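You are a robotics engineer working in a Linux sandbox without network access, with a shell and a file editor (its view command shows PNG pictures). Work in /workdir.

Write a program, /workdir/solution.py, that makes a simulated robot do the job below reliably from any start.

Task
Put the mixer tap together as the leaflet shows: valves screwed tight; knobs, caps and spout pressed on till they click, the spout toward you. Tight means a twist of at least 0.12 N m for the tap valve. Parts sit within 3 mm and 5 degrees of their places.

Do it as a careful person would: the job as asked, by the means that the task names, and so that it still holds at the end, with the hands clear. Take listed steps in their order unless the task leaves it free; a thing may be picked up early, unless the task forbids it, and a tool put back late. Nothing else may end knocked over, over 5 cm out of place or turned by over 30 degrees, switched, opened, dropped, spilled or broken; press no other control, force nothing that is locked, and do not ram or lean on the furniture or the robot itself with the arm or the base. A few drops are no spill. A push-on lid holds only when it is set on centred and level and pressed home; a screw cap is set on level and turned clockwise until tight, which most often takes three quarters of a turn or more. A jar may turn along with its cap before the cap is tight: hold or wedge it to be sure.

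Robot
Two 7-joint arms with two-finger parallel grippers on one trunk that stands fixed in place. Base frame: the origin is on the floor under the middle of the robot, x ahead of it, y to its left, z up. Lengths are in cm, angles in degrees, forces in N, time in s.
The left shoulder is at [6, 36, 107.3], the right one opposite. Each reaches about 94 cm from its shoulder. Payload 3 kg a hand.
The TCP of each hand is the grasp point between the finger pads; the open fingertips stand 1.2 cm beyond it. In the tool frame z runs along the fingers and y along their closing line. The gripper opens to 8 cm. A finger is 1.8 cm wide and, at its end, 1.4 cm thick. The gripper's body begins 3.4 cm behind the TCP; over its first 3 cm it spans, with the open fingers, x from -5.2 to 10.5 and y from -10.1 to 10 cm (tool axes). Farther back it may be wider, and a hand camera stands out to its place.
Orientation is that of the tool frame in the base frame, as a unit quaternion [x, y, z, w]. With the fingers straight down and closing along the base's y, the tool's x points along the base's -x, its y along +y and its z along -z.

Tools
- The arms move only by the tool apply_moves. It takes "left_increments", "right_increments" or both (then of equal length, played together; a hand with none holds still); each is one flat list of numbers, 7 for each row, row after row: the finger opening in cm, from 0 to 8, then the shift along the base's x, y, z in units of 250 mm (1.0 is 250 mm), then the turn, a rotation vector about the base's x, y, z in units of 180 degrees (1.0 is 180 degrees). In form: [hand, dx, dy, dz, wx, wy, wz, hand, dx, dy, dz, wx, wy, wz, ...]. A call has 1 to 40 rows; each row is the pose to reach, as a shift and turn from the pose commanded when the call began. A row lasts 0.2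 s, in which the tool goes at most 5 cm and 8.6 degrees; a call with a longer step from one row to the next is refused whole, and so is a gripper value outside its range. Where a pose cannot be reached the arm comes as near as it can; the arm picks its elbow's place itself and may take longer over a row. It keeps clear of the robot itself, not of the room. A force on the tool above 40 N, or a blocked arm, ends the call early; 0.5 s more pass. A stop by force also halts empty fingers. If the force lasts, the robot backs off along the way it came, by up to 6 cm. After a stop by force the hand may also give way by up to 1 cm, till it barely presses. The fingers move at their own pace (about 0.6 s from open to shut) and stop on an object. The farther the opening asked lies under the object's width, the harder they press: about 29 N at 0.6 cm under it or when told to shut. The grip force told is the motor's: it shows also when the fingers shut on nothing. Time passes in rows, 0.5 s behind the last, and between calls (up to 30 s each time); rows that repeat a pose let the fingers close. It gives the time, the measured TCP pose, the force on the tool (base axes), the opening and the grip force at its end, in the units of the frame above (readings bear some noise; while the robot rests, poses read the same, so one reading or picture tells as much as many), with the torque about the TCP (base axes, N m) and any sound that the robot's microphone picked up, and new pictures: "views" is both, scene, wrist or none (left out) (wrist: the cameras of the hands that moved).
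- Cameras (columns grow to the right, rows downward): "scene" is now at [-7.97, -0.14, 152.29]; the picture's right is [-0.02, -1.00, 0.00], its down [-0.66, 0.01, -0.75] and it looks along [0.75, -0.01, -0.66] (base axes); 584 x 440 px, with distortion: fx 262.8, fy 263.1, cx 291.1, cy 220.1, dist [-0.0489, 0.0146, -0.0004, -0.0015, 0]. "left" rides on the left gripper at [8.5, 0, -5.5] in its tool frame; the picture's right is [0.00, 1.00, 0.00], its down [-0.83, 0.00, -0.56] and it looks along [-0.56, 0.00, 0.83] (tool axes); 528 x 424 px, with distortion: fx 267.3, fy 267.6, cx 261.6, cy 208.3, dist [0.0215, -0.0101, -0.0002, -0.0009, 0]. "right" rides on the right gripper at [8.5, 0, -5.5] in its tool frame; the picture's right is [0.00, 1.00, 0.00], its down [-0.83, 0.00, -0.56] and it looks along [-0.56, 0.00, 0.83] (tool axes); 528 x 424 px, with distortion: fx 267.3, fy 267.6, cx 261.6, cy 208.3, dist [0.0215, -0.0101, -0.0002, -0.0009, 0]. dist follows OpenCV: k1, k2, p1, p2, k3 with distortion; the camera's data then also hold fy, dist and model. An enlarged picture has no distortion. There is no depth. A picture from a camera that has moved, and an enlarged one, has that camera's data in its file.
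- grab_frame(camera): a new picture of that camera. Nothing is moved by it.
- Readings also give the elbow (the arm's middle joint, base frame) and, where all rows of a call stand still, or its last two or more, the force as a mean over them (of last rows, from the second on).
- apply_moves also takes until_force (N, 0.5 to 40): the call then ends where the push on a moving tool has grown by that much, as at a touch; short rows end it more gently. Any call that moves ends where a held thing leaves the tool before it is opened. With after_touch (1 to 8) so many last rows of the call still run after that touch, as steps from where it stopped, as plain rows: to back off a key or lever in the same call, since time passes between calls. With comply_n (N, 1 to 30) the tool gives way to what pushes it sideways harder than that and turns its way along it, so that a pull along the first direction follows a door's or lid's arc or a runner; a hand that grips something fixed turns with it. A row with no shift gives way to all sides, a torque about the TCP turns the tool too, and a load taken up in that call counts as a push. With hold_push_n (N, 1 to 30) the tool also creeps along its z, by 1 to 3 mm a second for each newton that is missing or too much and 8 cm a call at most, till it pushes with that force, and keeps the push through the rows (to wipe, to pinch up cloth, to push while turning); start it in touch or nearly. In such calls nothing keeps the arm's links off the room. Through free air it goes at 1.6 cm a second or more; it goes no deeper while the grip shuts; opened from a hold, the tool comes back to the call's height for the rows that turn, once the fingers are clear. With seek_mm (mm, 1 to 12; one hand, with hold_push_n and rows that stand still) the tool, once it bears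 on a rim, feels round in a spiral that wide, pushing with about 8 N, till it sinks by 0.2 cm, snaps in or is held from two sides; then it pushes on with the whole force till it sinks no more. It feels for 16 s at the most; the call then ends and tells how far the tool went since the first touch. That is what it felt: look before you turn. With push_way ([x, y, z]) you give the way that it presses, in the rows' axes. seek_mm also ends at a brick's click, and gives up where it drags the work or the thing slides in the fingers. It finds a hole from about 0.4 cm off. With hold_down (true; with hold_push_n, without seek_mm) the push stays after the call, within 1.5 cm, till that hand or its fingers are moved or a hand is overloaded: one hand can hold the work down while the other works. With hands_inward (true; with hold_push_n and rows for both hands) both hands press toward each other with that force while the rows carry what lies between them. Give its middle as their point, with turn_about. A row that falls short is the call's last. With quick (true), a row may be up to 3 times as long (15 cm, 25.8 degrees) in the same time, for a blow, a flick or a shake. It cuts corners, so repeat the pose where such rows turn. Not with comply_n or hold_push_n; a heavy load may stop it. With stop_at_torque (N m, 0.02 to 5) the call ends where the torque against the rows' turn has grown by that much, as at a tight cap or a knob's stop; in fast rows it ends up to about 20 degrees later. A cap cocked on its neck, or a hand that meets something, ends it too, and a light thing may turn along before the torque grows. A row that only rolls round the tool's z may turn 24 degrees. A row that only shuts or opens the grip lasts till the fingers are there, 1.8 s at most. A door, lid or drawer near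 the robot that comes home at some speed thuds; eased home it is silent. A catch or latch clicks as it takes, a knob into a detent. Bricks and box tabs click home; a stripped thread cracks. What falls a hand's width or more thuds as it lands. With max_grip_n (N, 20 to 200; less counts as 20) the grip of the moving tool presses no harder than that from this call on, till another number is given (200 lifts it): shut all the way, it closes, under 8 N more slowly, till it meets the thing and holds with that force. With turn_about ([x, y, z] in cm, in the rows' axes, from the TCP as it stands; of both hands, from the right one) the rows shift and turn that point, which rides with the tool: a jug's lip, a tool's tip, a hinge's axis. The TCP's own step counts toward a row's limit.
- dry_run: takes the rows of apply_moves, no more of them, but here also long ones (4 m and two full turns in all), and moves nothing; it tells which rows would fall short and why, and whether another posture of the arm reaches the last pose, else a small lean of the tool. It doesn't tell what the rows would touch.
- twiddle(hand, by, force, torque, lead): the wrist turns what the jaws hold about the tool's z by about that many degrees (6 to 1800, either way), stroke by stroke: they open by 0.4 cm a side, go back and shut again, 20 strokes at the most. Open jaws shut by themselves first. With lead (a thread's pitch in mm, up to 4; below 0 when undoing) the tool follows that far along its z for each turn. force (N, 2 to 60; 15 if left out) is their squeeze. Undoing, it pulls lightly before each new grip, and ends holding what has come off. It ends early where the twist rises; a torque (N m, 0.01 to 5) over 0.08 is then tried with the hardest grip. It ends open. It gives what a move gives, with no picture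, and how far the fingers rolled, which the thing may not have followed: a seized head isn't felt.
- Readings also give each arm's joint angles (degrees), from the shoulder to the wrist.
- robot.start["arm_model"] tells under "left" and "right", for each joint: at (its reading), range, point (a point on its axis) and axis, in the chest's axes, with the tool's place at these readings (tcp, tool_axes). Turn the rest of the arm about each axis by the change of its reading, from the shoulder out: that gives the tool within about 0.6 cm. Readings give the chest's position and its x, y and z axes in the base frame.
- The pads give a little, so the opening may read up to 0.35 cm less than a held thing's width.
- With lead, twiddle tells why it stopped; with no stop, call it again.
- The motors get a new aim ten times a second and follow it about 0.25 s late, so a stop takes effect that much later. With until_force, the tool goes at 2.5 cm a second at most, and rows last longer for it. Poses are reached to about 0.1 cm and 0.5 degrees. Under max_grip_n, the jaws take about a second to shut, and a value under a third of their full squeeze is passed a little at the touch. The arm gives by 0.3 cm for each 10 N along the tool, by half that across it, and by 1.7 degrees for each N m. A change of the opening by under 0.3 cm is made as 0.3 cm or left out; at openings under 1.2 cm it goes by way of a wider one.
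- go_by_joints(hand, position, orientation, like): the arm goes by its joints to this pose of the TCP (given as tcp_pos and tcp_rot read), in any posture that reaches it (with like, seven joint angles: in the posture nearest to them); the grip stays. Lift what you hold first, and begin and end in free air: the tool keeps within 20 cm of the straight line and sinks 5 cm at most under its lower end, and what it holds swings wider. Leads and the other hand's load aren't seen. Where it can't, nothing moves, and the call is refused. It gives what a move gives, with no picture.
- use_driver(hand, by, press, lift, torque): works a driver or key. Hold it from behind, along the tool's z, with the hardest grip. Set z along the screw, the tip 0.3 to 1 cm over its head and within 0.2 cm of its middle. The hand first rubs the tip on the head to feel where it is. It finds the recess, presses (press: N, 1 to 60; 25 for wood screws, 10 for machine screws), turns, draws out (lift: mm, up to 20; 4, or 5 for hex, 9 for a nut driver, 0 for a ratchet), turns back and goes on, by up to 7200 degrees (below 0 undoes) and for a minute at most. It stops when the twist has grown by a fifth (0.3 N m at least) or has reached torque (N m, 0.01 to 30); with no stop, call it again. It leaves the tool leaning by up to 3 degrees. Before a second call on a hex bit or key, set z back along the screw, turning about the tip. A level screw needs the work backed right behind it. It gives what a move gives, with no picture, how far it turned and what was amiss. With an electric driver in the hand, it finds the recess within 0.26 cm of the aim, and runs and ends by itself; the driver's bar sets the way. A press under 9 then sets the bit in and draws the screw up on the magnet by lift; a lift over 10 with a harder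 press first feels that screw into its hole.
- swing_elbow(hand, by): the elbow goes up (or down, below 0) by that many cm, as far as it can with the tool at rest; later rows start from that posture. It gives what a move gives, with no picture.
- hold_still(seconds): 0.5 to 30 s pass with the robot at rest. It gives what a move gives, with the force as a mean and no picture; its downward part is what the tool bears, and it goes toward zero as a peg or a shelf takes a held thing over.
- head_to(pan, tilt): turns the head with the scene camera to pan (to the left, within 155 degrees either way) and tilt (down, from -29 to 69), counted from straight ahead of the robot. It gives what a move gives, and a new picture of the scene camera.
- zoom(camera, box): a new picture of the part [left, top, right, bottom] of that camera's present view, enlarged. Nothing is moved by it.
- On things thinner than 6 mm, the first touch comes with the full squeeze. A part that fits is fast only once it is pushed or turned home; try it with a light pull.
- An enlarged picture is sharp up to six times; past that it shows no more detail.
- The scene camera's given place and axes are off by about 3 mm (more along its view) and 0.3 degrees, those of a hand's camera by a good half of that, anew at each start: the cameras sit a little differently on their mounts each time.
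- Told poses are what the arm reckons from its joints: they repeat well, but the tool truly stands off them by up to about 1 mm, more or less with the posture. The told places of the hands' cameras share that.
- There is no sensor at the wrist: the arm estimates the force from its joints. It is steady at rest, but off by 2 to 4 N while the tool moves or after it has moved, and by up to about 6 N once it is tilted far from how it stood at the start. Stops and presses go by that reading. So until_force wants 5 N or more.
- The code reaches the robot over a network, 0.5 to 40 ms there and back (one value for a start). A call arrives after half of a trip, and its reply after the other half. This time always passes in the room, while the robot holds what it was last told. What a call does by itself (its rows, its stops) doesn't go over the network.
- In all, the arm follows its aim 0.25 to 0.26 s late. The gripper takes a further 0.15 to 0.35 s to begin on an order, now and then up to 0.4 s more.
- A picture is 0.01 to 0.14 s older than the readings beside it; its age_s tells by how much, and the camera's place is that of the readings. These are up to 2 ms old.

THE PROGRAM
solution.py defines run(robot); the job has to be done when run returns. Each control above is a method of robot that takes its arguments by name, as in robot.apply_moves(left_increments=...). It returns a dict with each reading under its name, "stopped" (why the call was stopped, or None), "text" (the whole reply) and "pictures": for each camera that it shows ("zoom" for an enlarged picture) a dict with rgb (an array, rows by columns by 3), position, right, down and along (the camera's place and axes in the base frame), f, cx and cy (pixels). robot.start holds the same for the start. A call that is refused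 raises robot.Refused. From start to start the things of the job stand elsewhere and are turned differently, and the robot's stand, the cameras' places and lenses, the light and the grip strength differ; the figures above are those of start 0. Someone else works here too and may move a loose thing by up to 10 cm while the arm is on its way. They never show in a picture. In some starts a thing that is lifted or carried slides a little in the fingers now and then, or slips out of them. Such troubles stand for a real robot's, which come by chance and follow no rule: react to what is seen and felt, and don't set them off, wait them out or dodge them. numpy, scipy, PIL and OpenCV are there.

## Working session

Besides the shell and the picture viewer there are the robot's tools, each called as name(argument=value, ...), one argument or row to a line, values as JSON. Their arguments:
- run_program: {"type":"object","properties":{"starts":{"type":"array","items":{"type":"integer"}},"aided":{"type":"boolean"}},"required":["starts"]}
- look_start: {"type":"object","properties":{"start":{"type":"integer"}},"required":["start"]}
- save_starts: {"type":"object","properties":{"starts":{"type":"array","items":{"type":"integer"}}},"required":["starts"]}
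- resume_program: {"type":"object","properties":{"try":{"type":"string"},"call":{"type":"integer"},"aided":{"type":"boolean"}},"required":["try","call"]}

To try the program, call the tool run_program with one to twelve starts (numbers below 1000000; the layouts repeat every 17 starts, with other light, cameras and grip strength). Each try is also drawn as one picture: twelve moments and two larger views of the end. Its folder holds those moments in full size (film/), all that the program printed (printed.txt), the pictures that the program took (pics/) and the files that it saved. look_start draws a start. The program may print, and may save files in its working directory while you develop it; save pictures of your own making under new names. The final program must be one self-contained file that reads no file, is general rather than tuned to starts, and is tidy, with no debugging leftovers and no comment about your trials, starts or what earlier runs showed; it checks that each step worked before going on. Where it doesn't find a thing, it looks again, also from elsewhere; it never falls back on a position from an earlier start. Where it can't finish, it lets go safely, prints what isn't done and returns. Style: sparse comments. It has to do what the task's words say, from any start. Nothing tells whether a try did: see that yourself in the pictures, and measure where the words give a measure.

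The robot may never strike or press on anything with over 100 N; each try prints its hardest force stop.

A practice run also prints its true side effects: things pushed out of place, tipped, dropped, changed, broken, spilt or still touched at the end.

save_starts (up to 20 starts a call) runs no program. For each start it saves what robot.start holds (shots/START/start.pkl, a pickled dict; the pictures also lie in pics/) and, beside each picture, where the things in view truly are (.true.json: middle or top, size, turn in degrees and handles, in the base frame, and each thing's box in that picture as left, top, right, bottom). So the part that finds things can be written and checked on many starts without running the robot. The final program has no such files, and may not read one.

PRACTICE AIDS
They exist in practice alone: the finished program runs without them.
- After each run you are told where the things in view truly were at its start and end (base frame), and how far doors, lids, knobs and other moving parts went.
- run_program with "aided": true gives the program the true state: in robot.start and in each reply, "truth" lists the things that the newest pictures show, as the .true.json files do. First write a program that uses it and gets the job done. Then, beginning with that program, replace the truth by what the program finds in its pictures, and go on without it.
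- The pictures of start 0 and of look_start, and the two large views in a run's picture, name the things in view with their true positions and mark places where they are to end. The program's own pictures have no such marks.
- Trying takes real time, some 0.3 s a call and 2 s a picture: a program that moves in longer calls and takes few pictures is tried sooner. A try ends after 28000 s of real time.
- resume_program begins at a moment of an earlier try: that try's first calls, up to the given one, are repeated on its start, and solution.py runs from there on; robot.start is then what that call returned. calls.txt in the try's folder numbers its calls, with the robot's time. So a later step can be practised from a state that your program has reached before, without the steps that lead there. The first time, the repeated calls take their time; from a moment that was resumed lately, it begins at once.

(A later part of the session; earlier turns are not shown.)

View /workdir/tmp/a.png

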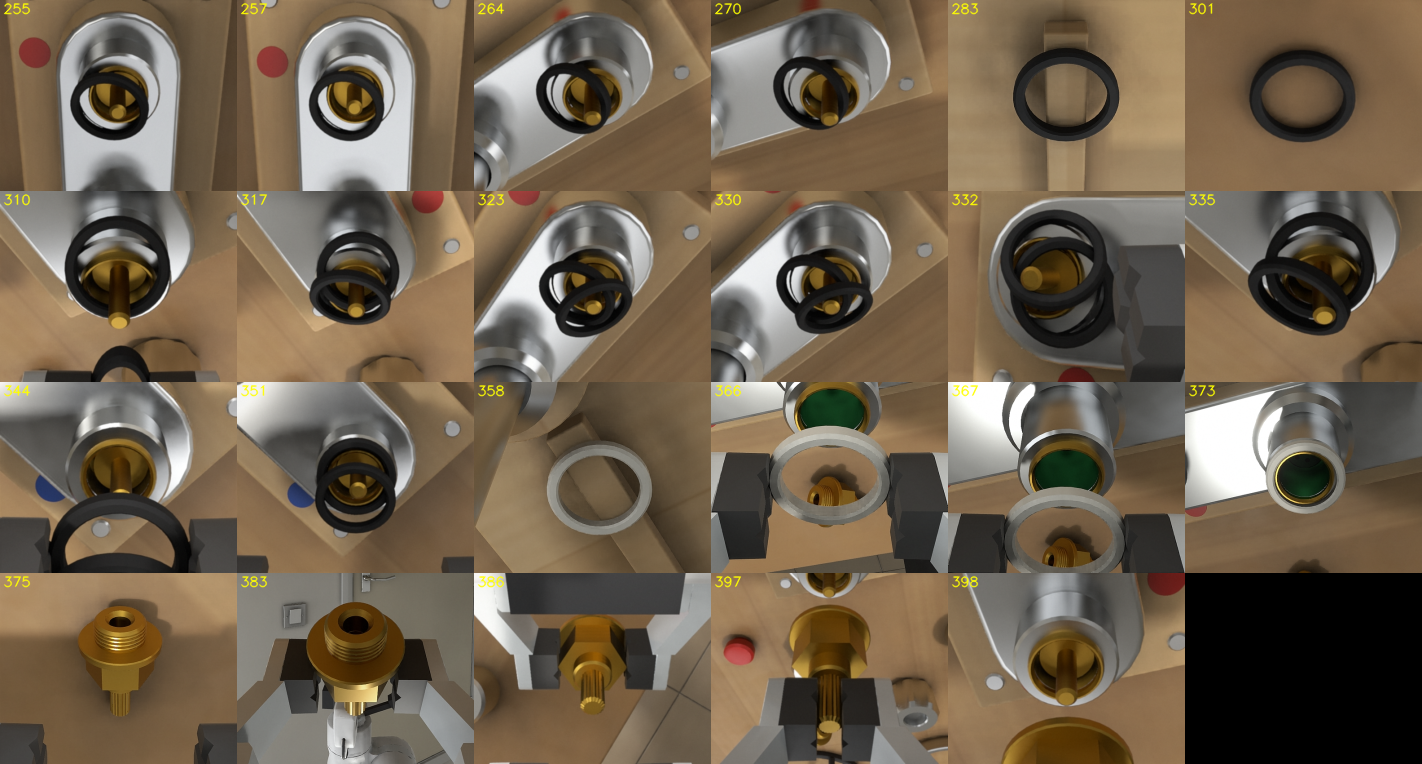

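```bash
cd /workdir && cat src/25_parts.py src/50_grips.py src/60_bench.py
```

```text
# ---------------------------------------------------------------- the kit
# Heights count from a part's foot, and on the tap and the rack from the table.

BOARD, BODY, SIDE, CENTRE, LIP = 3.0, 5.6, 7.42, 9.84, 0.3
SPREAD, DOTS = 7.6, 3.7
RACK, RIDGE, SOCKET, SOCKET_FLOOR = 1.4, 2.2, 3.3, 1.2


def post(radius, height):
    return Solid((0, -height), (radius, -height, 0), (radius, -0.09), (radius - 0.09, 0), (1.1, 0),
                 (1.1, LIP), (1.045, LIP), (0.96, 0.14), (0.96, -1.3, 0), (0, -1.3))


def seat(side):
    """The middle of a post's shoulder in the tap's axes: x to the back, y to the red side."""
    return np.array([0, side * SPREAD, SIDE if side else CENTRE])


def dot(side):
    return np.array([-DOTS, side * SPREAD, BOARD])


SIDE_POST, CENTRE_POST = post(1.6, SIDE - BODY), post(1.5, CENTRE - BODY)
DOT = Solid((0, 0), (0.65, 0, 0), (0.65, 0.02), (0, 0.02))
TAP = Group((seat(0), CENTRE_POST), *((seat(s), SIDE_POST) for s in (1, -1)), *((dot(s), DOT) for s in (1, -1)),
            (0 * Z, Blocks([((-4.7, -11.4, 0), (4.7, 11.4, BOARD - 0.02)), ((-2.4, -9, 0), (2.4, 9, BODY - 0.1))])))
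SPOUT_SOCKET = Solid((0, RACK - SOCKET_FLOOR), (2.2, RACK - SOCKET_FLOOR), (2.2, SOCKET - SOCKET_FLOOR),
                     (0, SOCKET - SOCKET_FLOOR))
SPOUT_LEG = Solid((0, 0), (0.7, 0, 0), (0.9, 0.25), (0.9, 2.1, 0), (1.5, 2.1), (1.5, 3.28), (0.95, 3.75),
                  (0.89, 3.76, 0), (0.89, 10, 0), (0, 10))
SPOUT_STAND = Solid((0, RACK), (2.2, RACK), (2.2, SOCKET), (1.5, SOCKET), (1.5, 4.48), (0.95, 4.95), (0.89, 4.96, 0),
                    (0.89, 11, 0), (0, 11))


def spread(pts, count):
    """So many of the points, each as far as can be from those before it."""
    chosen, gap = [], np.linalg.norm(pts - pts.mean(0), axis=1)
    for _ in range(count):
        chosen.append(pts[np.argmax(gap)])
        gap = np.minimum(gap, np.linalg.norm(pts - chosen[-1], axis=1))
    return np.array(chosen)


class Kind:
    """A sort of part. tips: the fingertips' height on it in a grip from above; holds: the pads' from the side."""

    def __init__(self, name, colour, tips, holds, shape):
        self.name, self.colour, self.tips, self.holds, self.shape = name, colour, tips, holds, shape
        self.skin = shape.skin()
        self.soft = colour == "black"
        self.middle = shape.middle
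        self.size = np.linalg.norm(self.skin - self.middle, axis=1).max()

    def patch(self, rest):
        """Points that show the part's colour; chrome mirrors the table except where it faces up."""
        height = self.skin @ rest.r[2]
        if self.colour == "grey":
            return spread(self.skin[height > height.max() - (1.3 if self is SPOUT else 0.45)], 130)
        return spread(self.skin[self.skin[:, 2] > (0.45 if self is JUMPER else 0.15)], 130)

    def laid(self, rot):
        """The pose in this orientation with the middle over the origin and the lowest point on the table."""
        return Pose([*-(rot @ self.middle)[:2], -(self.skin @ rot[2]).min()], rot)

    def rests(self):
        """The poses in which it can lie on a table, the most upright first."""
        if self is SPOUT:
            return [self.laid(turn(Y, 93) @ turn(Z, a)) for a in (90, -90)]
        hull = cv2.approxPolyDP(cv2.convexHull(self.shape.section().astype(np.float32)), 0.03, True)[:, 0].astype(float)
        weight = np.array([0, np.average(self.skin[:, 2], weights=np.hypot(*self.skin[:, :2].T))])
        poses = []
        for a, b in zip(hull, np.roll(hull, -1, 0)):
            along = unit(b - a)
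            up = unit(weight - a - along * ((weight - a) @ along))
            if norm(b - a) > 0.55 and 0 < (weight - a) @ along < norm(b - a) and up[0] < 1e-3:
                rot = turn(Y, angle(np.array([up[0], 0, up[1]]), Z))
                poses.append(Pose([-(rot @ self.middle)[0], 0, -a @ up], rot))
        return sorted((p for p in poses if not self.two_ended or p.axis[2] > -0.5), key=lambda p: -p.axis[2])

    @property
    def two_ended(self):
        return self is INSERT or self.shape is O_RING

    def rest_near(self, tilt):
        return min(self.rests, key=lambda rest: abs(angle(rest.axis, Z) - tilt))

    @property
    def usual_rest(self):
        return self.rest_near(108 if self is VALVE else 0)


O_RING = Solid((1.15, 0.1), (1.24, 0), (1.41, 0), (1.51, 0.1), (1.51, 0.3), (1.41, 0.4), (1.24, 0.4), (1.15, 0.3))
BUTTON = Solid((0, 0), (0.89, 0, 0), (0.97, 0.09), (0.97, 0.68, 0), (1.3, 0.68), (1.3, 1.29), (1.1, 1.5), (0, 1.5))

INSERT = Kind("flow insert", "green", 0.8, (1.5, 1.8), Solid(
    (0, 0), (0.79, 0), (0.88, 0.09), (0.88, 1.51), (0.79, 1.6), (0, 1.6)))
COLLAR = Kind("spout collar", "grey", 0.2, (0.2,), Solid(
    (1.56, 0, 0), (2.3, 0), (2.3, 0.7), (2.0, 1.3), (1.56, 1.3)))
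JUMPER = Kind("washer jumper", "brass", 1.6, (0.1,), Solid(
    (0, 0), (0.79, 0, 0), (0.855, 0.065), (0.855, 0.4), (0.855, 0.65), (0.3, 0.65, 0), (0.3, 2.83), (0.23, 2.9),
    (0, 2.9)))
SEAL = Kind("valve seal", "black", 0.03, (), O_RING)
RING = Kind("spout ring", "white", 0.03, (), O_RING)
VALVE = Kind("tap valve", "brass", 3.1, (2.08,), Nut(
    2.2, 1.06, 2.3, (0, 1.5), (0.37, 1.5, 0), (0.37, 0.2), (0.55, 0), (0.82, 0), (0.92, 0.1, 0), (0.92, 0.85),
    (1.5, 0.85), (1.5, 1.06), (0.7, 1.06, 0), (0.7, 2.3), (0.7, 2.88, 0), (0.63, 2.95), (0.4, 2.95, 0),
    (0.4, 4.4), (0.3, 4.5), (0, 4.5)))
SHROUD = Kind("valve shroud", "grey", 2.0, (0.7, 1.4), Solid(
    (1.9, 0, 0), (2.1, 0), (1.985, 3.85), (1.795, 4.2), (0.765, 4.2), (0.765, 4.1, 0), (1.8, 4.0, 0)))
KNOB = Kind("tap knob", "grey", 0.9, (0.4, 1.0), Solid(
    (0, 1.2), (0.43, 1.2, 0), (0.43, 0.15), (0.58, 0), (2.0, 0), (2.22, 0.35, 0), (2.22, 2.65, 0), (2.0, 3.1),
    (1.135, 3.1), (1.03, 3.0), (1.03, 2.5, 0), (0, 2.5)))
RED_CAP = Kind("red index cap", "red", 0.72, (0.6,), BUTTON)
BLUE_CAP = Kind("blue index cap", "blue", 0.72, (0.6,), BUTTON)
SPOUT = Kind("swan-neck spout", "grey", 12.5, (5.5,), SwanNeck(
    0.89, 10.0, 4.5, 7.7, (0, 0), (0.7, 0, 0), (0.9, 0.25), (0.9, 2.1, 0), (1.5, 2.1), (1.5, 3.28), (0.95, 3.75),
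    (0, 3.75)))
CAPS = RED_CAP, BLUE_CAP
KIT = [INSERT, COLLAR, JUMPER, JUMPER, SEAL, SEAL, RING, VALVE, VALVE,
       SHROUD, SHROUD, KNOB, KNOB, RED_CAP, BLUE_CAP, SPOUT]
# ---------------------------------------------------------------- grips

PAD = np.array([0, 0, 0.3])
TIPS = np.array([[-0.85, 0, 1.2], [0.85, 0, 1.2]])


class Grip:
    """The tool's pose in a part's axes. A rough grip is only good for setting the part down elsewhere."""

    def __init__(self, kind, pose, cost=0.0, rough=False):
        self.pose, self.cost, self.rough = pose, cost, rough
        pts = pose.local(kind.skin)
        between = (np.abs(pts - PAD) < [0.9, 4, 0.9]).all(1)
        self.width = 2 * np.abs(pts[between, 1]).max(initial=0)
        self.wide = self.width + 1.3
        self.tilt = angle(pose.axis, -Z)


def centred(kind, held):
    """A part's pose in the tool's axes once the pads have squared it up."""
    height = (PAD - held.p) @ held.axis
    axis, y = unit(held.axis * [1, 0, 1]), Y * (1 if held.r[1, 1] >= 0 else -1)
    foot = (held.p + height * held.axis) * [1, 0, 1] - height * axis
    if kind is SPOUT and abs(held.r[1, 1]) < 0.95:
        return Pose(foot, swing(held.axis, axis) @ held.r)
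    return Pose(foot, np.column_stack([np.cross(y, axis), y, axis]))


def grip_at(point, rot, anchor=PAD):
    return Pose(point - rot @ anchor, rot)


def from_above(tips, tilt):
    """The tool's pose over the origin with the lowest edge of its fingertips at a height."""
    rot = turn(Y, tilt) @ DOWN
    corner = np.array([-0.8 * np.sign(tilt), 0, 1.2])
    anchor = np.array([-0.45 * np.clip(tilt / 20, -1, 1), 0, 0.75])
    return grip_at((tips + (rot @ (anchor - corner))[2]) * Z, rot, anchor)


def end_grips(kind, base, tips):
    tilts = (0,) if kind is VALVE else (0, 6, -6, 12, -12, 20, -20, 27, 34, 41)
    return [Grip(kind, base @ from_above(tips, t), (abs(t) / (7 if kind.soft else 14)) ** 1.5) for t in tilts]


def spout_grips():
    """Grips on the arch and on the riser; those in which the arch hides the foot from the camera cost more."""
    shape, grips = SPOUT.shape, []
    arch = shape.rise * Z + shape.bend * (X - turn(Y, 32) @ X)
    for tilt, flip in itertools.product((0, 8, -8, 16, -16, 25, -25), (0, 180)):
        grips.append(Grip(SPOUT, grip_at(arch, turn(Y, tilt) @ turn(Z, flip) @ DOWN), abs(tilt) / 12 + 14 * bool(flip)))
    for height, tilt, flip in itertools.product((6, 8), (45, 60, 80), (0, 180)):
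        grips.append(Grip(SPOUT, grip_at(height * Z, turn(Y, -tilt) @ turn(Z, flip) @ DOWN), 14))
    return grips


@functools.cache
def top_grips(kind):
    """Grips on a part that stands the right way up."""
    grips = spout_grips() if kind is SPOUT else end_grips(kind, Pose(0 * Z), kind.tips)
    return [g for g in grips if palm_gap(g.pose, kind.skin) > 0.3]


def side_grips(kind, pose):
    """Grips across a part that lies on its side. The insert goes straight in from these; others change hands."""
    floor, grips = pose.apply(kind.skin)[:, 2].min() + 0.13, []
    leans = (-10, -20, -30, -40) if kind is INSERT else (0, 9, 18, 30, 42)
    for hold, flip, lean in itertools.product(kind.holds, (0, 180), leans):
        rot = turn(Z, bearing(pose.r[2])) @ turn(Y, 90 + lean) @ turn(Z, flip) @ DOWN
        tool = grip_at((hold + max(lean, 0) / 55) * Z, rot, 0.5 * Z)
        steep, lowest = -(pose @ tool).axis[2], (pose @ tool).apply(TIPS)[:, 2].min()
        if steep > 0.7:
            back = max(floor - lowest, 0) / steep
            grips.append(Grip(kind, tool + -back * tool.axis, abs(lean) / (5 if kind is VALVE else 15) + 4 * back))
    return grips


def tube_grips(down):
    """Tool poses, in the spout's axes, across any part of its tube and roughly along a direction."""
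    pts, tangents = SPOUT.shape.spine
    places, tools = [(0.7 * Z, Z), *zip(pts[5::6], tangents[5::6])], []
    for (point, tangent), roll, lean in itertools.product(places, range(0, 360, 15), range(-54, 55, 18)):
        y = frame(tangent) @ heading(roll)
        z = turn(y, lean) @ unit(down - y * (down @ y))
        if z @ down > 0.55:
            tools.append(grip_at(point, np.column_stack([np.cross(y, z), y, z]), 0.5 * Z))
    return tools


def on_side(kind, pose):
    return abs(pose.axis[2]) < 0.94 and kind.shape is not O_RING


def leaning(kind, pose):
    return kind.shape is O_RING and abs(pose.axis[2]) < 0.99


def resting(kind, pose):
    """The same pose; a turned part that lies or leans gets its y level and its x upward."""
    if kind is SPOUT or not (on_side(kind, pose) or leaning(kind, pose)):
        return pose
    y = unit(np.cross(pose.axis, Z))
    return Pose(pose.p, np.column_stack([np.cross(y, pose.axis), y, pose.axis]))


def grips_on(kind, pose):
    if on_side(kind, pose):
        return side_grips(kind, pose)
    top = kind.shape.top
    return top_grips(kind) if pose.axis[2] > 0 else end_grips(kind, Pose(top * Z, turn(Y, 180)), max(0.15, top - 2.2))


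def upright(pose):
    return angle(pose.axis, Z) < 20


def spins(kind, pose):
    """The turns about a part's axis under which one grip can be had."""
    if kind is SPOUT or on_side(kind, pose):
        return [Pose(0 * Z)]
    return [Pose(0 * Z, turn(Z, a)) for a in range(0, 360, 180 if leaning(kind, pose) else 15)]


def hand_gap(first, second):
    """The room between two hands that hold a part with these grips, open or shut."""
    gaps = []
    for slack in (0, 1.3):
        pts = first.pose.local(second.pose.apply(Gripper(second.width + slack).skin()))
        fingers, palm = pts[:-len(PALM_SKIN)], pts[-len(PALM_SKIN):]
        boxes = Gripper(first.width + slack).fingers
        gaps += [box_gap(Gripper.PALM + Gripper.WRIST, pts), box_gap(boxes, palm), 8 * box_gap(boxes, fingers)]
    return min(gaps)
# ---------------------------------------------------------------- the bench

# A part's post, and its foot's height over the post's shoulder: clear of all, the lowest and the highest at
# which it is let go, and in the end.
Step = namedtuple("Step", "kind post clear low high home")

STEPS = [Step(INSERT, 0, 0.3, -0.6, -0.1, -4.0), Step(COLLAR, 0, 0.3, -4.0, -2.4, -4.2),
         *(Step(JUMPER, side, 0.3, -1.0, -0.3, -1.2) for side in (1, -1)),
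         *(Step(SEAL, side, 1.7, 0.33, 0.6, 0) for side in (1, -1)), Step(RING, 0, 0.3, 0.1, 0.6, 0),
         *(Step(VALVE, side, 1.7, -0.1, 0.35, -0.3) for side in (1, -1)),
         *(Step(SHROUD, side, 4.2, -1.65, -0.8, -1.75) for side in (1, -1)),
         *(Step(KNOB, side, 4.2, 2.6, 3.05, 2.65) for side in (1, -1)),
         Step(RED_CAP, 1, 5.75, 5.25, 5.58, 5.2), Step(BLUE_CAP, -1, 5.75, 5.25, 5.58, 5.2),
         Step(SPOUT, 0, 0.4, -1.65, -1.2, -1.72)]


def slab(length, width, top, corner=0.0):
    pts = grid(length, width, 0, step=0.25)
    beyond = np.maximum(np.abs(pts[:, :2]) - [length - corner, width - corner], 0)
    return pts[np.linalg.norm(beyond, axis=1) <= corner + 0.01] + top * Z


POSTS = {1: SIDE_POST, 0: CENTRE_POST, -1: SIDE_POST}
TAP_SKIN = np.vstack([slab(4.75, 11.5, BOARD), slab(2.5, 10.25, BODY, 2.5)])
RACK_SKIN = np.vstack([slab(11, 4.5, RACK) - 7.6 * X, slab(7, 0.5, RIDGE) - 10 * X, slab(2.25, 2.25, SOCKET, 2.25)])


class Thing:
    """A part, which is held, fitted by a step, or else loose. Its pose is None while it isn't known."""

    def __init__(self, kind):
        self.kind = kind
        self.pose = self.held = self.step = None
        self.rough = self.sighted = False
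        self.misses, self.blocked, self.made_room = 0, [], []

    @property
    def loose(self):
        return self.held is None and self.step is None

    @property
    def middle(self):
        return self.pose.apply(self.kind.middle)

    def blocks(self, tool):
        """How often the hand has failed to get down to the thing in much this pose."""
        return sum(norm(tool.p - b.p) < 2 and min(norm(tool.r - b.r), norm(tool.r - b.r @ turn(Z, 180))) < 0.6
                   for b in self.blocked)


def lies_on(kind, pose, thing):
    """Whether a part at this pose is a ring that lies on the thing, another loose ring."""
    offset = pose.apply(kind.middle) - thing.middle
    return kind.shape is thing.kind.shape is O_RING and thing.loose and norm(offset) < 2.5 and offset[2] > 0.2


class Bench:
    """What is known to stand on the table."""

    def __init__(self, tap):
        self.tap, self.table = tap, tap.p[2]
        self.things = [Thing(kind) for kind in KIT]
        self.rack = None
        self.clutter = Relief(self.table)
        self.spots, self.places = (tap.apply(grid(23, 45, 0, step=step)) for step in (0.39, 2))

    def post(self, side):
        return self.tap @ Pose(seat(side))

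    def goal(self, step, height):
        """A part's pose on its post; the spout's outlet points to the side of the dots."""
        return self.post(step.post) @ Pose(height * Z, turn(Z, 180))

    def standing(self, without=None):
        return [t for t in self.things if t is not without and t.held is None and t.pose is not None]

    def missing(self):
        return [t for t in self.things if t.loose and t.pose is None]

    def stack(self, side):
        return [t for t in self.things if t.step and t.step.post == side]

    def points(self, without=None, post=None):
        pts = [self.tap.apply(TAP_SKIN)] + [self.post(s).apply(POSTS[s].skin()) for s in POSTS if s != post]
        pts += [t.pose.apply(t.kind.skin) for t in self.standing(without) if t not in self.stack(post)]
        return np.vstack(pts + ([self.rack.apply(RACK_SKIN)] if self.rack else []))

    def relief(self, without=None, post=None):
        """What a hand has to keep clear of. A missing spout may stand in a rack that was moved, or in its post."""
        relief = Relief(self.table)
        relief.heights[:] = self.clutter.heights
        relief.add(self.points(without, post))
        if self.rack and self.things[-1] in self.missing():
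            relief.add(self.rack.apply(slab(20, 20, SOCKET_FLOOR + 2 * SPOUT.middle[2], 20)))
            if all(t.step for t in self.things[:-1]):
                relief.add(self.post(0).apply(slab(10.5, 10.5, 2 * SPOUT.middle[2] - 1.5, 10.5)))
        return relief

    def screens(self, point, without=None):
        """The things that may hide what lies at the point."""
        near = [t for t in self.standing(without) if norm((t.middle - point)[:2]) < 12]
        return [(self.tap, TAP)] + [(t.pose, t.kind.shape) for t in near]

    def release_height(self, step, grip):
        """How low the part can be brought before the hand meets what is on the post."""
        shoulder = self.post(step.post).p[2]
        rims = np.vstack([POSTS[step.post].profile] +
                         [t.kind.shape.profile + [0, t.pose.p[2] - shoulder] for t in self.stack(step.post)])
        pts = grip.pose.apply(Gripper(1.3 if step.kind.soft else grip.width).skin())
        over = np.linalg.norm(pts[:, None, :2], axis=2) < rims[:, 0] + 0.15
        margin = np.where(np.arange(len(pts)) < len(pts) - len(PALM_SKIN), 0.06, 0.4)
        return max(step.low, ((rims[:, 1] - (pts[:, 2] - margin)[:, None])[over]).max(initial=-99))

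    def levels(self):
        """Spots on the table, and on the tops that a falling part may come to rest on."""
        board = grid(4.3, 11, 0, step=0.39)
        tops = [board[np.abs(board[:, 0]) > 2.7] + BOARD * Z, grid(2, 9, 0, step=0.39) + BODY * Z]
        rack = [self.rack.apply(grid(11, 4.3, 0, step=0.39) + [-7.6, 0, RACK])] if self.rack else []
        return [self.spots] + [self.tap.apply(top) for top in tops] + rack

    def sightings(self, view, fallen):
        """Places at which the view may show missing things, as (merit, kind, pose), the best first."""
        view.screens.append((self.tap, TAP))
        kinds = dict.fromkeys(t.kind for t in self.missing())
        found = [(merit, kind, pose) for kind in kinds for merit, pose in find_parts(view, kind, self.levels(), fallen)]
        return sorted(found, key=lambda f: -f[0])

    def claimant(self, kind, pose):
        """The missing thing that a part at this pose would be, unless another is known to be there."""
        for thing in self.standing():
            apart = 3.4 if thing.kind.colour == kind.colour == "grey" and SPOUT not in (kind, thing.kind) else 1.4
            if norm(thing.middle - pose.apply(kind.middle)) < apart and not lies_on(kind, pose, thing):
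                return None
        return next((t for t in self.missing() if t.kind is kind), None)

    def align_rack(self):
        """The spout stands at one end of the rack and points away from the rings."""
        spout = self.things[-1]
        if spout.loose and spout.pose and upright(spout.pose) and spout.pose.p[2] < self.table + 2:
            rings = [t.pose.p for t in self.standing() if t.kind.shape is O_RING and t.loose
                     and t.pose.p[2] > self.table + 1.8 and norm((t.pose.p - spout.pose.p)[:2]) < 17]
            way = spout.pose.p - np.mean(rings, 0) if rings else spout.pose.r[:, 0]
            self.rack = Pose([*spout.pose.p[:2], self.table], turn(Z, bearing(way)))
            if angle(spout.pose.r[:, 0], self.rack.r[:, 0]) > 20:
                spout.pose = self.rack @ Pose(SOCKET_FLOOR * Z, turn(Y, 2))
            for ring in [t for t in self.things if t.kind.shape is O_RING and self.on_rack(t)]:
                ring.pose = Pose(ring.pose.p, swing(Z, ring.pose.axis) @ self.rack.r)

    def on_rack(self, thing):
        if not (self.rack and thing.loose and thing.pose):
            return False
        x, y, z = self.rack.local(thing.pose.p)
        if thing.kind is SPOUT:
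            return abs(x) < 4 and abs(y) < 2 and z > 1 and upright(thing.pose)
        return thing.kind.shape is O_RING and -19 < x < 0 and abs(y) < 2 and z > 1.9 and thing.pose.axis[2] > 0.99

    def over_ridge(self, thing, tool):
        """Whether jaws that close on a racked ring reach over the ridge that it lies on."""
        return (thing.kind.shape is O_RING and self.on_rack(thing)
                and abs(tool.r[:, 1] @ self.rack.r[:, 0]) > (0.12 if thing.kind.soft else 0.6))

    def shift_rack(self, shift):
        for thing in [t for t in self.things if self.on_rack(t)]:
            thing.pose += shift
        self.rack += shift

    def on_table(self, pts):
        return np.all(np.abs(self.tap.local(pts)[:, :2]) < [20, 35])

    def free_spots(self, without, count):
        """Bare places on the table between the robot and the tap, where a part may be set down."""
        relief = self.relief(without)
        spots = self.tap.apply(grid(15, 30, 0, step=1.5))
        gaps = relief.gap(spots[:, None] + np.vstack([circle(2), circle(4, 20)]) + 0.1 * Z)
        cost = np.maximum(np.hypot(spots[:, 0], np.abs(spots[:, 1]) + 36), 70) + 8 * (3 - gaps) + 50 * (gaps < 0)
        chosen = []
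        for spot in spots[np.argsort(cost)][np.sort(cost) < 110]:
            if len(chosen) < count and all(norm(spot - other) > 7 for other in chosen):
                chosen.append(spot)
        return chosen
```

```bash
cd /workdir && cat src/40_hand.py src/75_scout.py
```

```text
# ---------------------------------------------------------------- hands

DOWN, HIGH = np.diag([-1.0, 1.0, -1.0]), 110.0
CAMERA = Pose([8.5, 0, -5.5], unit(np.array([[0, 1, 0], [-0.827, 0, -0.562], [-0.562, 0, 0.827]])).T)


class Trouble(Exception):
    """A step didn't work out."""


class NotFound(Trouble):
    """A search of the whole table came to nothing."""


def pad_edges(opening):
    """The edges of the finger pads that the hand's camera sees."""
    pieces = []
    for side in (-1, 1):
        for a, b in (((0.87, 0.93, -0.5), (0.87, 0.93, 0.6)), ((0.87, 1.405, -0.5), (0.87, 1.405, 0.6)),
                     ((-0.87, 0.1, -0.59), (-0.87, 0.7, -0.59)), ((0.87, 0.1, -0.583), (0.87, 0.8, -0.583)),
                     ((0.75, 0.1, 1.02), (0.75, 1.1, 1.02))):
            pieces.append(segment(*((np.array([a, b]) + opening / 2 * Y) * [1, side, 1]), 0.07))
    return joined(pieces)


def zoom_box(pic, camera, point, half):
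    """The part of a camera's plain picture that spans half cm around the point."""
    rows, cols = pic["rgb"].shape[:2]
    v = camera.local(point)
    depth = max(v[2], 1.0)
    size = np.clip(pic["f"] * half / depth / rows, 1 / 12, 0.5) * np.array([cols, rows])
    middle = np.clip(pic["f"] * v[:2] / depth + [pic["cx"], pic["cy"]], size, [cols, rows] - size)
    return [float(c) for c in np.concatenate([middle - size, middle + size])]


def rows_through(poses, step):
    """Poses no more than a row apart along straight lines through the given ones."""
    rows = []
    for a, b in zip(poses, poses[1:]):
        w = rotvec(b.r @ a.r.T)
        count = int(np.ceil(max(1, norm(b.p - a.p) / step, norm(w) / 7.6)))
        rows += [Pose(a.p + s * (b.p - a.p), from_rotvec(s * w) @ a.r) for s in np.arange(1, count + 1) / count]
    return rows


class Hand:
    def __init__(self, robot, readings, name):
        self.robot, self.readings, self.name = robot, readings, name
        self.arm = Arm(robot.start, name)
        self.lens = robot.start["pictures"][name]
        self.mount = CAMERA
        self.grip = min(8.0, self.opening)
        self.load = None
        self.least_opening = self.height_error = 0.0
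        self.clicked = self.cramped = self.dropped = False

    def reading(self, key):
        return np.array(self.readings[f"{self.name}_{key}"], float)

    @property
    def pose(self):
        rot = Rotation.from_quat(self.reading("tcp_rot")).as_matrix()
        return Pose(self.reading("tcp_pos") - self.height_error * Z, rot)

    @property
    def joints(self):
        return self.reading("joint angles")

    @property
    def opening(self):
        return float(self.reading("opening"))

    def call(self, control, **arguments):
        reply = getattr(self.robot, control)(**arguments)
        self.readings.update(reply)
        if reply["stopped"] and "as was asked" not in reply["stopped"] or "heard" in reply["text"]: note("event", self.name, control, reply["stopped"], brief(reply), self.pose.p, self.opening)
        self.clicked |= bool(re.search(r"heard:.*(snap|click)", reply["text"]))
        self.dropped |= "left the tool" in reply["text"]
        return reply

    def move(self, rows, **options):
        return self.call("apply_moves", **{f"{self.name}_increments": np.ravel(rows).astype(float).tolist()}, **options)

    def take_on(self, thing, held):
        """Notes what the jaws have closed on, and its pose in the tool's axes."""
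        self.load, self.dropped, thing.held = thing, False, held
        self.least_opening = 0.25 if thing.rough else max(0.25, self.opening - 0.55)

    def play(self, poses, **options):
        """Runs through the poses, one to a row."""
        while True:
            start, rows = self.pose, []
            for pose in poses[:40]:
                w = rotvec(pose.r @ start.r.T)
                if norm(w) > 150:
                    break
                rows.append([self.grip, *((pose.p - start.p) / 25), *(w / 180)])
            reply = self.move(rows, **options)
            done, poses = poses[len(rows) - 1], poses[len(rows):]
            if reply["stopped"] or not poses or not self.at(done, 2):
                return reply
            poses = rows_through([self.pose, poses[0]], 4.5) + poses[1:]

    def line(self, goal, step=4.0, hold=1, **options):
        return self.play(rows_through([self.pose, goal], step) + [goal] * hold, **options)

    def jaws(self, opening, **options):
        self.grip = float(np.clip(opening, 0, 8))
        return self.move([[self.grip, 0, 0, 0, 0, 0, 0]] * 3, **options)

    def ease(self, opening):
        """Narrows the jaws little by little."""
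        self.grip = float(opening)
        steps = [*np.arange(opening, self.opening - 0.3, 0.4)[::-1], opening]
        self.move([[s, 0, 0, 0, 0, 0, 0] for s in steps])

    def shut(self, width):
        """Closes gently at first, since a quick touch flips a rubber seal."""
        if self.opening > width + 1.6:
            self.ease(width + 0.3)
        if self.jaws(0, max_grip_n=20)["stopped"]:
            self.jaws(0)
        self.jaws(0, max_grip_n=200)

    def descend(self, goal, force, step=2.0):
        """Goes straight down on the goal, unless it meets something."""
        drop = self.pose.p[2] - goal.p[2]
        heights = np.linspace(drop, 0, int(np.ceil(max(drop, 0.01) / step)) + 1)[1:]
        return self.play([goal + h * Z for h in (*heights, 0)], until_force=force)

    def land(self, goal):
        """Goes down on the goal, slowly at the end, and eases off if the fingertips rest on something."""
        rows = [goal + h * Z for h in (2, 1, 0.5, 0.25, 0.1, 0, 0)]
        if not self.play(rows, until_force=12)["stopped"] and self.pose.p[2] > goal.p[2] + 0.1:
            self.line(self.pose + (self.pose.p[2] - goal.p[2]) * Z)

    def route(self, goal, roll):
        """An odd number of poses that sweep round the shoulder to the goal, with roughly this roll."""
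        start, shoulder = self.pose, self.arm.shoulder
        lean = rotvec(swing(start.axis, goal.axis))
        roll += wrap(twist(start.r, goal.r) - roll)
        ends = np.array([[bearing(p - shoulder), norm((p - shoulder)[:2]), p[2]] for p in (start.p, goal.p)])
        length = np.hypot(np.radians(np.ptp(ends[:, 0])) * ends[:, 1].max(), np.ptp(ends[:, 1]))
        rows = int(np.ceil(max(1, length / self.stride, np.hypot(roll, norm(lean)) / 7.4)))
        sweep = []
        for s in np.linspace(0, 1, 2 * rows + 1):
            way, radius, height = ends[0] + s * (ends[1] - ends[0])
            rot = from_rotvec(s * lean) @ start.r @ turn(Z, s * roll)
            sweep.append(Pose([*(shoulder + radius * heading(way))[:2], height], rot))
        return sweep

    @property
    def stride(self):
        return 3.0 if self.load else 3.9

    def skin(self):
        skin = Gripper(max(self.opening, self.grip)).skin()
        return skin if self.load is None else np.vstack([skin, self.load.held.apply(self.load.kind.skin[::3])])

    def rate(self, poses, opening, relief, hover=6.0, arm_only=False):
        """The cost of each tool pose in room, strain and turning; infinite out of reach."""
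        pos, rot = np.array([p.p for p in poses]), np.array([p.r for p in poses])
        cost = np.full(len(poses), np.inf)
        near = np.flatnonzero(self.arm.overreach(pos, rot) < 0.5)
        if len(near):
            q, reached = self.arm.solve(pos[near], rot[near])
            near, q = near[reached], q[reached]
        if len(near):
            high, reached = self.arm.solve(pos[near] + hover * Z, rot[near], q)
            near, q, high = near[reached], q[reached], high[reached]
        if len(near):
            spare = np.minimum(np.minimum(q, high) - self.arm.low, self.arm.high - np.maximum(q, high))
            strain = (np.maximum(0, 1 - spare / 14) ** 2) @ [4, 4, 4, 3, 4, 4, 6] + (q[:, 2] / 30) ** 2
            turning = np.abs(q[:, 6] - self.joints[6]) / 300
            room = self.arm.room(q, relief)
            if not arm_only:
                room = np.minimum(room, relief.room(pos[near], rot[near], Gripper(opening).skin()))
            cost[near] = strain + turning + cramp(room)
        return cost

    def plot(self, goal, relief, unwind=True):
        """The lowest sweep to the goal that clears the relief, and the postures along it."""
        posture, reached = self.arm.solve(goal.p[None], goal.r[None])
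        if not reached[0]:
            raise Trouble(f"out of the {self.name} arm's reach")
        sweep = self.route(goal, self.arm.roll_between(self.joints, posture[0]) if unwind else 0)
        levels = (min if self.load else max)(goal.p[2], self.pose.p[2]) + np.array([0, 2, 4, 6, 8, 11, 14, 19, 25])
        guess, options = np.linspace(self.joints, posture[0], len(sweep)).repeat(len(levels), 0), []
        for drawn_in in (False, True):
            poses = [self.arm.within_reach(Pose([*s.p[:2], level], s.r), level if drawn_in else s.p[2])
                     for s in sweep for level in levels]
            pos, rot = np.array([p.p for p in poses]), np.array([p.r for p in poses])
            q = self.arm.solve(pos, rot, guess)[0]
            room = np.minimum(relief.room(pos, rot, self.skin()), self.arm.room(q, relief)).reshape(len(sweep), -1)
            lowest = np.argmax(room >= np.minimum(room.max(1, keepdims=True), 1.5 if len(sweep) > 3 else 0.5), axis=1)
            chosen = [i * len(levels) + lowest[max(i - 2, 0):i + 3].max() for i in range(0, len(sweep), 2)]
            options.append((room[1:-1].max(1).min(), [poses[i] for i in chosen], q[chosen]))
            if options[-1][0] >= 1:
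                break
        room, poses, q = max(options, key=lambda option: option[0])
        if room <= 0:
            raise Trouble(f"no free way for the {self.name} hand")
        return poses, q

    def follow(self, sweep, goal):
        rows = rows_through([self.pose, self.pose, *sweep, goal, goal], self.stride + 0.3)
        reply = self.play(rows)
        if reply["stopped"] or not self.at(goal, 1):
            note("travel", brief(reply), self.pose.p - goal.p, self.joints)
            if not (self.load and reply["stopped"]):
                last = np.argmin([norm(row.p - self.pose.p) + norm(row.r - self.pose.r) * 20 for row in rows])
                self.play(rows_through([self.pose, *rows[last::-1]], 4.2))
            self.cramped = not reply["stopped"]
            raise Trouble(f"the {self.name} hand didn't get there")

    def fly(self, goal, relief):
        """Goes by the joints, high over everything, to above the goal. This also puts the elbow back up."""
        ends = [self.arm.within_reach(Pose([*p.p[:2], max(p.p[2], HIGH)], p.r), HIGH - 3) for p in (self.pose, goal)]
        if not self.at(ends[0], 3):
            self.play(rows_through([self.pose, *self.plot(ends[0], relief, False)[0], ends[0]], 4.2))
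        posture, reached = self.arm.solve(ends[1].p[None], ends[1].r[None])
        q = np.linspace(self.joints, posture[0], 30)
        pos, rot = self.arm.forward(q)[:2]
        room = min(relief.room(pos, rot, self.skin()).min(), self.arm.room(q, relief).min())
        note("fly", self.name, reached[0], room, self.joints.round(), posture[0].round())
        if reached[0] and room >= 2:
            if abs(self.opening - self.grip) > 0.5 and not self.load:
                self.jaws(self.grip)
            with contextlib.suppress(self.robot.Refused):
                self.call("go_by_joints", hand=self.name, position=ends[1].p.tolist(),
                          orientation=Rotation.from_matrix(ends[1].r).as_quat().tolist(), like=posture[0].tolist())
                self.cramped = False
                note("flown", self.joints.round())

    def travel(self, goal, relief):
        """Goes to the goal. A sweep with the upper arm upright would twist the shoulder, so it goes by the joints."""
        sweep, q = self.plot(goal, relief)
        singular = np.abs(q[:, 1]).min() < 10 < np.ptp(q[:, 0] + q[:, 2])
        if self.cramped or self.droop > (50 if self.load else 20) or singular and not self.load:
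            self.fly(goal, relief)
            sweep, q = self.plot(goal, relief)
        self.follow(sweep, goal)

    @property
    def droop(self):
        """How far the elbow has swung from where the plans expect it."""
        return abs(self.joints[2] - self.arm.solve(self.pose.p[None], self.pose.r[None])[0][0, 2])

    def mind_forearm(self, goal, relief):
        if self.arm.room(self.joints[None], relief, goal.p - self.pose.p)[0] < 0.75 and self.droop > 8:
            self.cramped = True
            raise Trouble(f"the {self.name} forearm hangs too low")

    def at(self, goal, within):
        return norm(self.pose.p - goal.p) < within and norm(rotvec(self.pose.r @ goal.r.T)) < 3

    def seek(self):
        """Feels a jammed part into its hole."""
        reply = self.line(self.pose, hold=2, hold_push_n=9, seek_mm=2, push_way=[0, 0, -1])
        note("seek", brief(reply), self.pose.p, self.reading("wrist_force"))

    def press(self):
        """Pushes straight down, harder and harder; tells whether a part clicked."""
        for force in (18, 26, 30):
            if not self.clicked:
                reply = self.line(self.pose, hold=11, hold_push_n=force, push_way=[0, 0, -1], comply_n=4)
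                note("press", force, brief(reply), self.pose.p, self.reading("wrist_force"))
        return self.clicked

    def look(self, point, half):
        tool = self.pose
        camera = tool @ self.mount
        reply = self.robot.zoom(camera=self.name, box=zoom_box(self.lens, camera, point, half))
        view = View(reply["pictures"]["zoom"])
        view.pos, view.axes = camera.p, camera.r.T
        view.screens = [(tool, Gripper(self.opening))]
        return view

    def calibrate(self):
        """Finds how the camera sits on its mount from the pads, which it sees at two openings."""
        shots = []
        for opening, sides in ((7.0, (-1, 1)), (2.0, (0,))):
            self.jaws(opening)
            self.jaws(opening)
            for side in sides:
                view = self.look(self.pose.apply([0.1, side * (opening / 2 + 0.6), 0.15]), 1.5 if side else 2.2)
                view.pos, view.axes = CAMERA.p, CAMERA.r.T
                pts, tangents = pad_edges(self.opening)
                shown = view.inside(view.project(pts))
                shots.append((view, pts[shown], tangents[shown]))
        shifts = grid(0.6, 0.6, 0.6, step=0.04)
        votes = sum(view.support(pts[::3], tangents[::3], 5, shifts).sum(1) for view, pts, tangents in shots)
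        x = np.concatenate([shifts[np.argmax(votes)], np.zeros(3)])
        items = [(view, lambda y, p=pts, t=tangents: (Pose(y[:3], from_rotvec(y[3:])).apply(p), t))
                 for view, pts, tangents in shots]
        for reach in (12, 8, 5, 3, 3, 2):
            x = polish(items, x, [1, 1, 1, 0.2, 0.01, 0.2], reach)
        self.mount = Pose(x[:3], from_rotvec(x[3:])).inverse() @ CAMERA
        note("mount", self.name, x, pics=[(v, m(x)[0]) for v, m in items])
# ---------------------------------------------------------------- looking round

class Overview:
    """The scene camera's view, enlarged piece by piece as it is needed."""

    def __init__(self, robot, pan, tilt):
        self.robot, self.aim, self.tiles = robot, (pan, tilt), {}
        self.plain = View(robot.head_to(pan=pan, tilt=tilt)["pictures"]["scene"])

    def of(self, px):
        cell = self.plain.size / 6
        first, last = np.clip(np.array([px.min(0), px.max(0)]) // cell, 0, 5).astype(int)
        keys = list(itertools.product(range(first[0], last[0] + 1), range(first[1], last[1] + 1)))
        for key in keys:
            if key not in self.tiles:
                box = np.clip([key * cell - 2, key * cell + cell + 2], 0, self.plain.size).ravel()
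                tile = self.robot.zoom(camera="scene", box=box.tolist())["pictures"]["zoom"]
                left, top, right, bottom = box.astype(int)
                exposure = tile["rgb"].mean() / self.plain.rgb[top:bottom, left:right].mean()
                self.tiles[key] = dict(tile, rgb=np.minimum(tile["rgb"] / exposure, 255).astype(np.uint8))
        return panorama([self.tiles[key] for key in keys])

    def around(self, tap):
        view = self.of(self.plain.project(tap.apply(grid(20, 40, 0, step=10))))
        view.ground = tap.apply(grid(16, 30, 0, step=0.5))
        return view


class Scout:
    """Moves the hands out of each other's way and finds the things on the table."""

    def __init__(self, robot):
        readings = dict(robot.start)
        self.robot = robot
        self.hands = [Hand(robot, readings, name) for name in ("left", "right")]
        self.bench = self.aim = self.scene_shift = None
        self.examined = []

    def other(self, hand):
        return self.hands[hand is self.hands[0]]

    def parking(self, hand):
        side = 1 if hand is self.hands[0] else -1
        return Pose([38, 58 * side, 111], turn(Z, 35 * side) @ DOWN)

    def parked(self, hand):
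        return norm(hand.pose.p - self.parking(hand).p) < 2

    def go(self, hand, goal):
        relief, other = self.bench.relief() if self.bench else Relief(0), self.other(hand)
        relief.heights = np.maximum(relief.heights, relief.table + 4)
        if self.bench and not self.parked(other):
            relief.add(other.pose.apply(np.vstack([other.skin(), FINE_SKIN])))
        hand.travel(goal, relief)

    def park(self, *hands):
        for hand in sorted(hands, key=lambda h: h.load is not None):
            if not self.parked(hand):
                self.go(hand, self.parking(hand))

    def lookout(self, point, slant=0, hands=None, ways=range(0, 360, 30)):
        """Brings a hand's camera to so many degrees off straight above the point; gives that hand, if any can."""
        sight, relief, options = np.array([-np.sin(np.radians(25)), 0, np.cos(np.radians(25))]), self.bench.relief(), []
        for hand in hands or [h for h in self.hands if h.load is None]:
            tries = list(itertools.product((23, 29, 37), ways, (0, 12, 24, 36)))
            rots = [turn(Z, way) @ turn(Y, 25 - off) @ DOWN for _, way, off in tries]
            tools = [Pose(point - rot @ (far * sight + CAMERA.p), rot) for rot, (far, _, _) in zip(rots, tries)]
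            cost = 2 * hand.rate(tools, 8, relief, 0) + [far / 3 + abs(off - slant) / 6 for far, _, off in tries]
            options.append(Way(cost.min() + 2 * self.parked(hand), "look", hand, None, tools[cost.argmin()]))
        way = cheapest(options)
        if way.cost > 50:
            return None
        self.park(self.other(way.hand))
        way.hand.grip = 8.0
        self.go(way.hand, way.tool)
        return way.hand

    def find_bench(self):
        """Finds the tap with the scene camera and measures it with the hands' cameras."""
        for aim in ((0, 48), (35, 48), (-35, 48), (0, 30), (0, 64)):
            overview = Overview(self.robot, *aim)
            seen = find_tap(overview.of(overview.plain.size * np.array([[0.4], [0.6]])))
            if seen:
                break
        else:
            raise Trouble("the tap isn't in sight")
        self.aim, view = aim, overview.around(seen)
        self.bench = Bench(seen)
        self.bench.clutter = clutter(view, seen, self.bench.points())
        middle, across = seen.apply(SIDE * Z), bearing(seen.r[:, 1])
        views = [hand.look(middle, 11) for hand in self.hands for ways in (0, 180)
                 if self.lookout(middle, 36, [hand], across + ways + np.array([-30, 0, 30]))]
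        sight = unit(middle - view.pos)
        poses = [seen + d * sight for d in np.arange(-2.4, 2.5, 0.3)]
        _, tap = search(views, TAP, poses, grid(0.8, 0.8, 0, step=0.1), 0.1)
        support, tap = best_fit(refine(views, TAP, tap + dz * Z, [3, 3, 3, 0, 0, 3], reaches=(4, 3, 3, 2, 2, 2))
                                for dz in (-0.4, -0.2, 0, 0.2, 0.4))
        note("tap", support, seen.p, tap.p, bearing(tap.r[:, 0]), [refine(views[i:i + 2], TAP, tap, [3, 3, 3, 0, 0, 3], reaches=(3, 2))[1].p for i in (0, 2) if views[i:]], pics=drawn(views, TAP, tap))
        if len(views) < 2 or support < 0.25:
            raise Trouble("the tap can't be measured")
        seen = Pose(view.on_level(view.project(middle), tap.p[2] + SIDE) - SIDE * Z, tap.r)
        self.scene_shift = tap.p - refine([view], TAP, seen, [3, 3, 0, 0, 0, 3], reaches=(4, 3, 2))[1].p
        view.pos = view.pos + self.scene_shift
        rough, self.bench = self.bench.clutter, Bench(tap)
        self.bench.clutter = rough
        self.take_stock(view)
        for hand in self.hands[::-1]:
            self.feel_height(hand)
        self.hunt(self.hidden(view))
        self.bench.clutter = clutter(view, tap, self.bench.points())
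        note("clutter", pics=[(View(dict(rgb=cv2.resize(view.rgb, None, fx=.25, fy=.25, interpolation=cv2.INTER_AREA), position=view.pos, right=view.axes[0], down=view.axes[1], along=view.axes[2], f=view.f / 4, cx=view.c[0] / 4, cy=view.c[1] / 4)), np.array([[x + 5, y - 85, tap.p[2]] for y, x in np.argwhere(self.bench.clutter.heights[::8, ::8] > 0)]).reshape(-1, 3))])
        note("survey", [t.kind.name for t in self.bench.missing()], pics=[(View(dict(rgb=cv2.resize(view.rgb, None, fx=.5, fy=.5), position=view.pos, right=view.axes[0], down=view.axes[1], along=view.axes[2], f=view.f / 2, cx=view.c[0] / 2, cy=view.c[1] / 2)),)])

    def feel_height(self, hand):
        """Touches a post with the shut fingertips, to set right how high the hand reckons it is."""
        tools = [self.bench.post(side) @ Pose((LIP + 1.2 + 0.014 * tilt) * Z, turn(Z, a) @ turn(Y, tilt) @ DOWN)
                 for tilt in (0, 5) for side in POSTS for a in range(0, 360, 30)]
        cost = hand.rate([t + 2 * Z for t in tools], 0, self.bench.relief()) + [angle(t.axis, -Z) for t in tools]
        if cost.min() < 30:
            tool, hand.grip = tools[cost.argmin()], 0.0
            self.park(self.other(hand))
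            self.go(hand, tool + 3 * Z)
            hand.jaws(0)
            hand.line(tool + 0.6 * Z, step=1)
            for depth in (0.25, 0.5, 0.75):
                hand.play(rows_through([hand.pose, tool + -depth * Z], 0.1) + [tool + -depth * Z])
                error = hand.pose.p[2] - tool.p[2]
                note("feel", hand.name, angle(tool.axis, -Z), depth, error, hand.reading("wrist_force"), self.bench.table + error)
                if error + depth > 0.15:
                    hand.height_error += error
                    break
            hand.line(hand.pose + 4 * Z)
            hand.grip = 8.0

    def take_stock(self, view, fallen=False):
        """Gives the missing things the places at which the view shows them."""
        bench, tries = self.bench, 0
        for merit, kind, pose in bench.sightings(view, fallen):
            least, middle = 0.22 if kind.colour == "brass" or kind is SPOUT else 0.33, pose.apply(kind.middle)
            if fallen:
                known = any(k is kind and norm(p - middle) < 1.5 for k, p in self.examined)
                if known or merit < 0.18 or tries > 2 or not bench.claimant(kind, pose):
                    continue
                self.examined.append((kind, middle))
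                note("maybe", kind.name, merit, middle, pose.axis)
                tries, least, (merit, pose) = tries + 1, 0.28, self.examine(kind, pose)
            thing = bench.claimant(kind, pose)
            if thing and merit > least:
                thing.pose, thing.sighted = resting(kind, pose), False
                note("found", kind.name, merit, pose.p, pose.axis)
        bench.align_rack()

    def examine(self, kind, pose):
        """The support and pose of a part near the given pose, from views all round it."""
        middle, views = pose.apply(kind.middle), []
        for way in (0, 120, 240):
            hand = self.lookout(middle, 30, ways=way + np.array([-40, 0, 40]))
            if hand:
                views.append(hand.look(middle, 17 if kind is SPOUT else kind.size + 2.5))
                views[-1].screens += self.bench.screens(middle)
        support, pose = locate(views, kind, pose, self.bench.levels()) if views else (0.0, pose)
        note("fallen", kind.name, support, pose.apply(kind.middle), angle(pose.axis, Z), views and tru(self.hands[0], kind, pose), pics=drawn(views, kind.shape, pose))
        return support, pose

    def hidden(self, view):
        """Weights for a hunt: high where the view can't show the table."""
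        places = self.bench.places + Z
        view.screens = [(self.bench.tap, TAP)] + [(t.pose, t.kind.shape) for t in self.bench.standing()]
        weights = np.where(view.blocked(places), 1.0, 0.01)
        racked = [t for t in self.bench.things if t.loose and (t.kind.shape is O_RING or t.kind is SPOUT)]
        known = [t.pose.p for t in racked if t.pose]
        if 0 < len(known) < len(racked):
            weights += 3.0 * (np.linalg.norm(places - np.mean(known, 0), axis=1) < 9)
        return weights

    def hunt(self, weights, fallen=False, looks=12):
        """Looks down on the likeliest places until nothing is missing."""
        bench = self.bench
        near = np.exp(-(np.linalg.norm(bench.places[:, None] - bench.places[::3], axis=2) / 9) ** 2)
        for _ in range(looks):
            if not bench.missing() or weights.max() < 1e-3:
                return
            centre = bench.places[::3][np.argmax(weights @ near)]
            weights[np.linalg.norm(bench.places - centre, axis=1) < 7] *= 0.02
            hand = self.lookout(centre)
            if hand:
                view = hand.look(centre, 13)
                note("hunt", centre, [t.kind.name for t in bench.missing()], pics=[(view,)])
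                self.take_stock(view, fallen)
                weights[view.inside(view.project(bench.places), 40) & ~view.blocked(bench.places + Z)] = 0

    def look_near(self, clue):
        self.examined.clear()
        self.hunt(self.nearness(clue), True, 2)

    def nearness(self, clue):
        return np.exp(-(np.linalg.norm((self.bench.places - clue)[:, :2], axis=1) / 8) ** 2)

    def look_everywhere(self, clue):
        self.park(*self.hands)
        view = Overview(self.robot, *self.aim).around(self.bench.tap)
        view.pos = view.pos + self.scene_shift
        self.take_stock(view, True)
        self.hunt(self.hidden(view) + self.nearness(clue), True)
```

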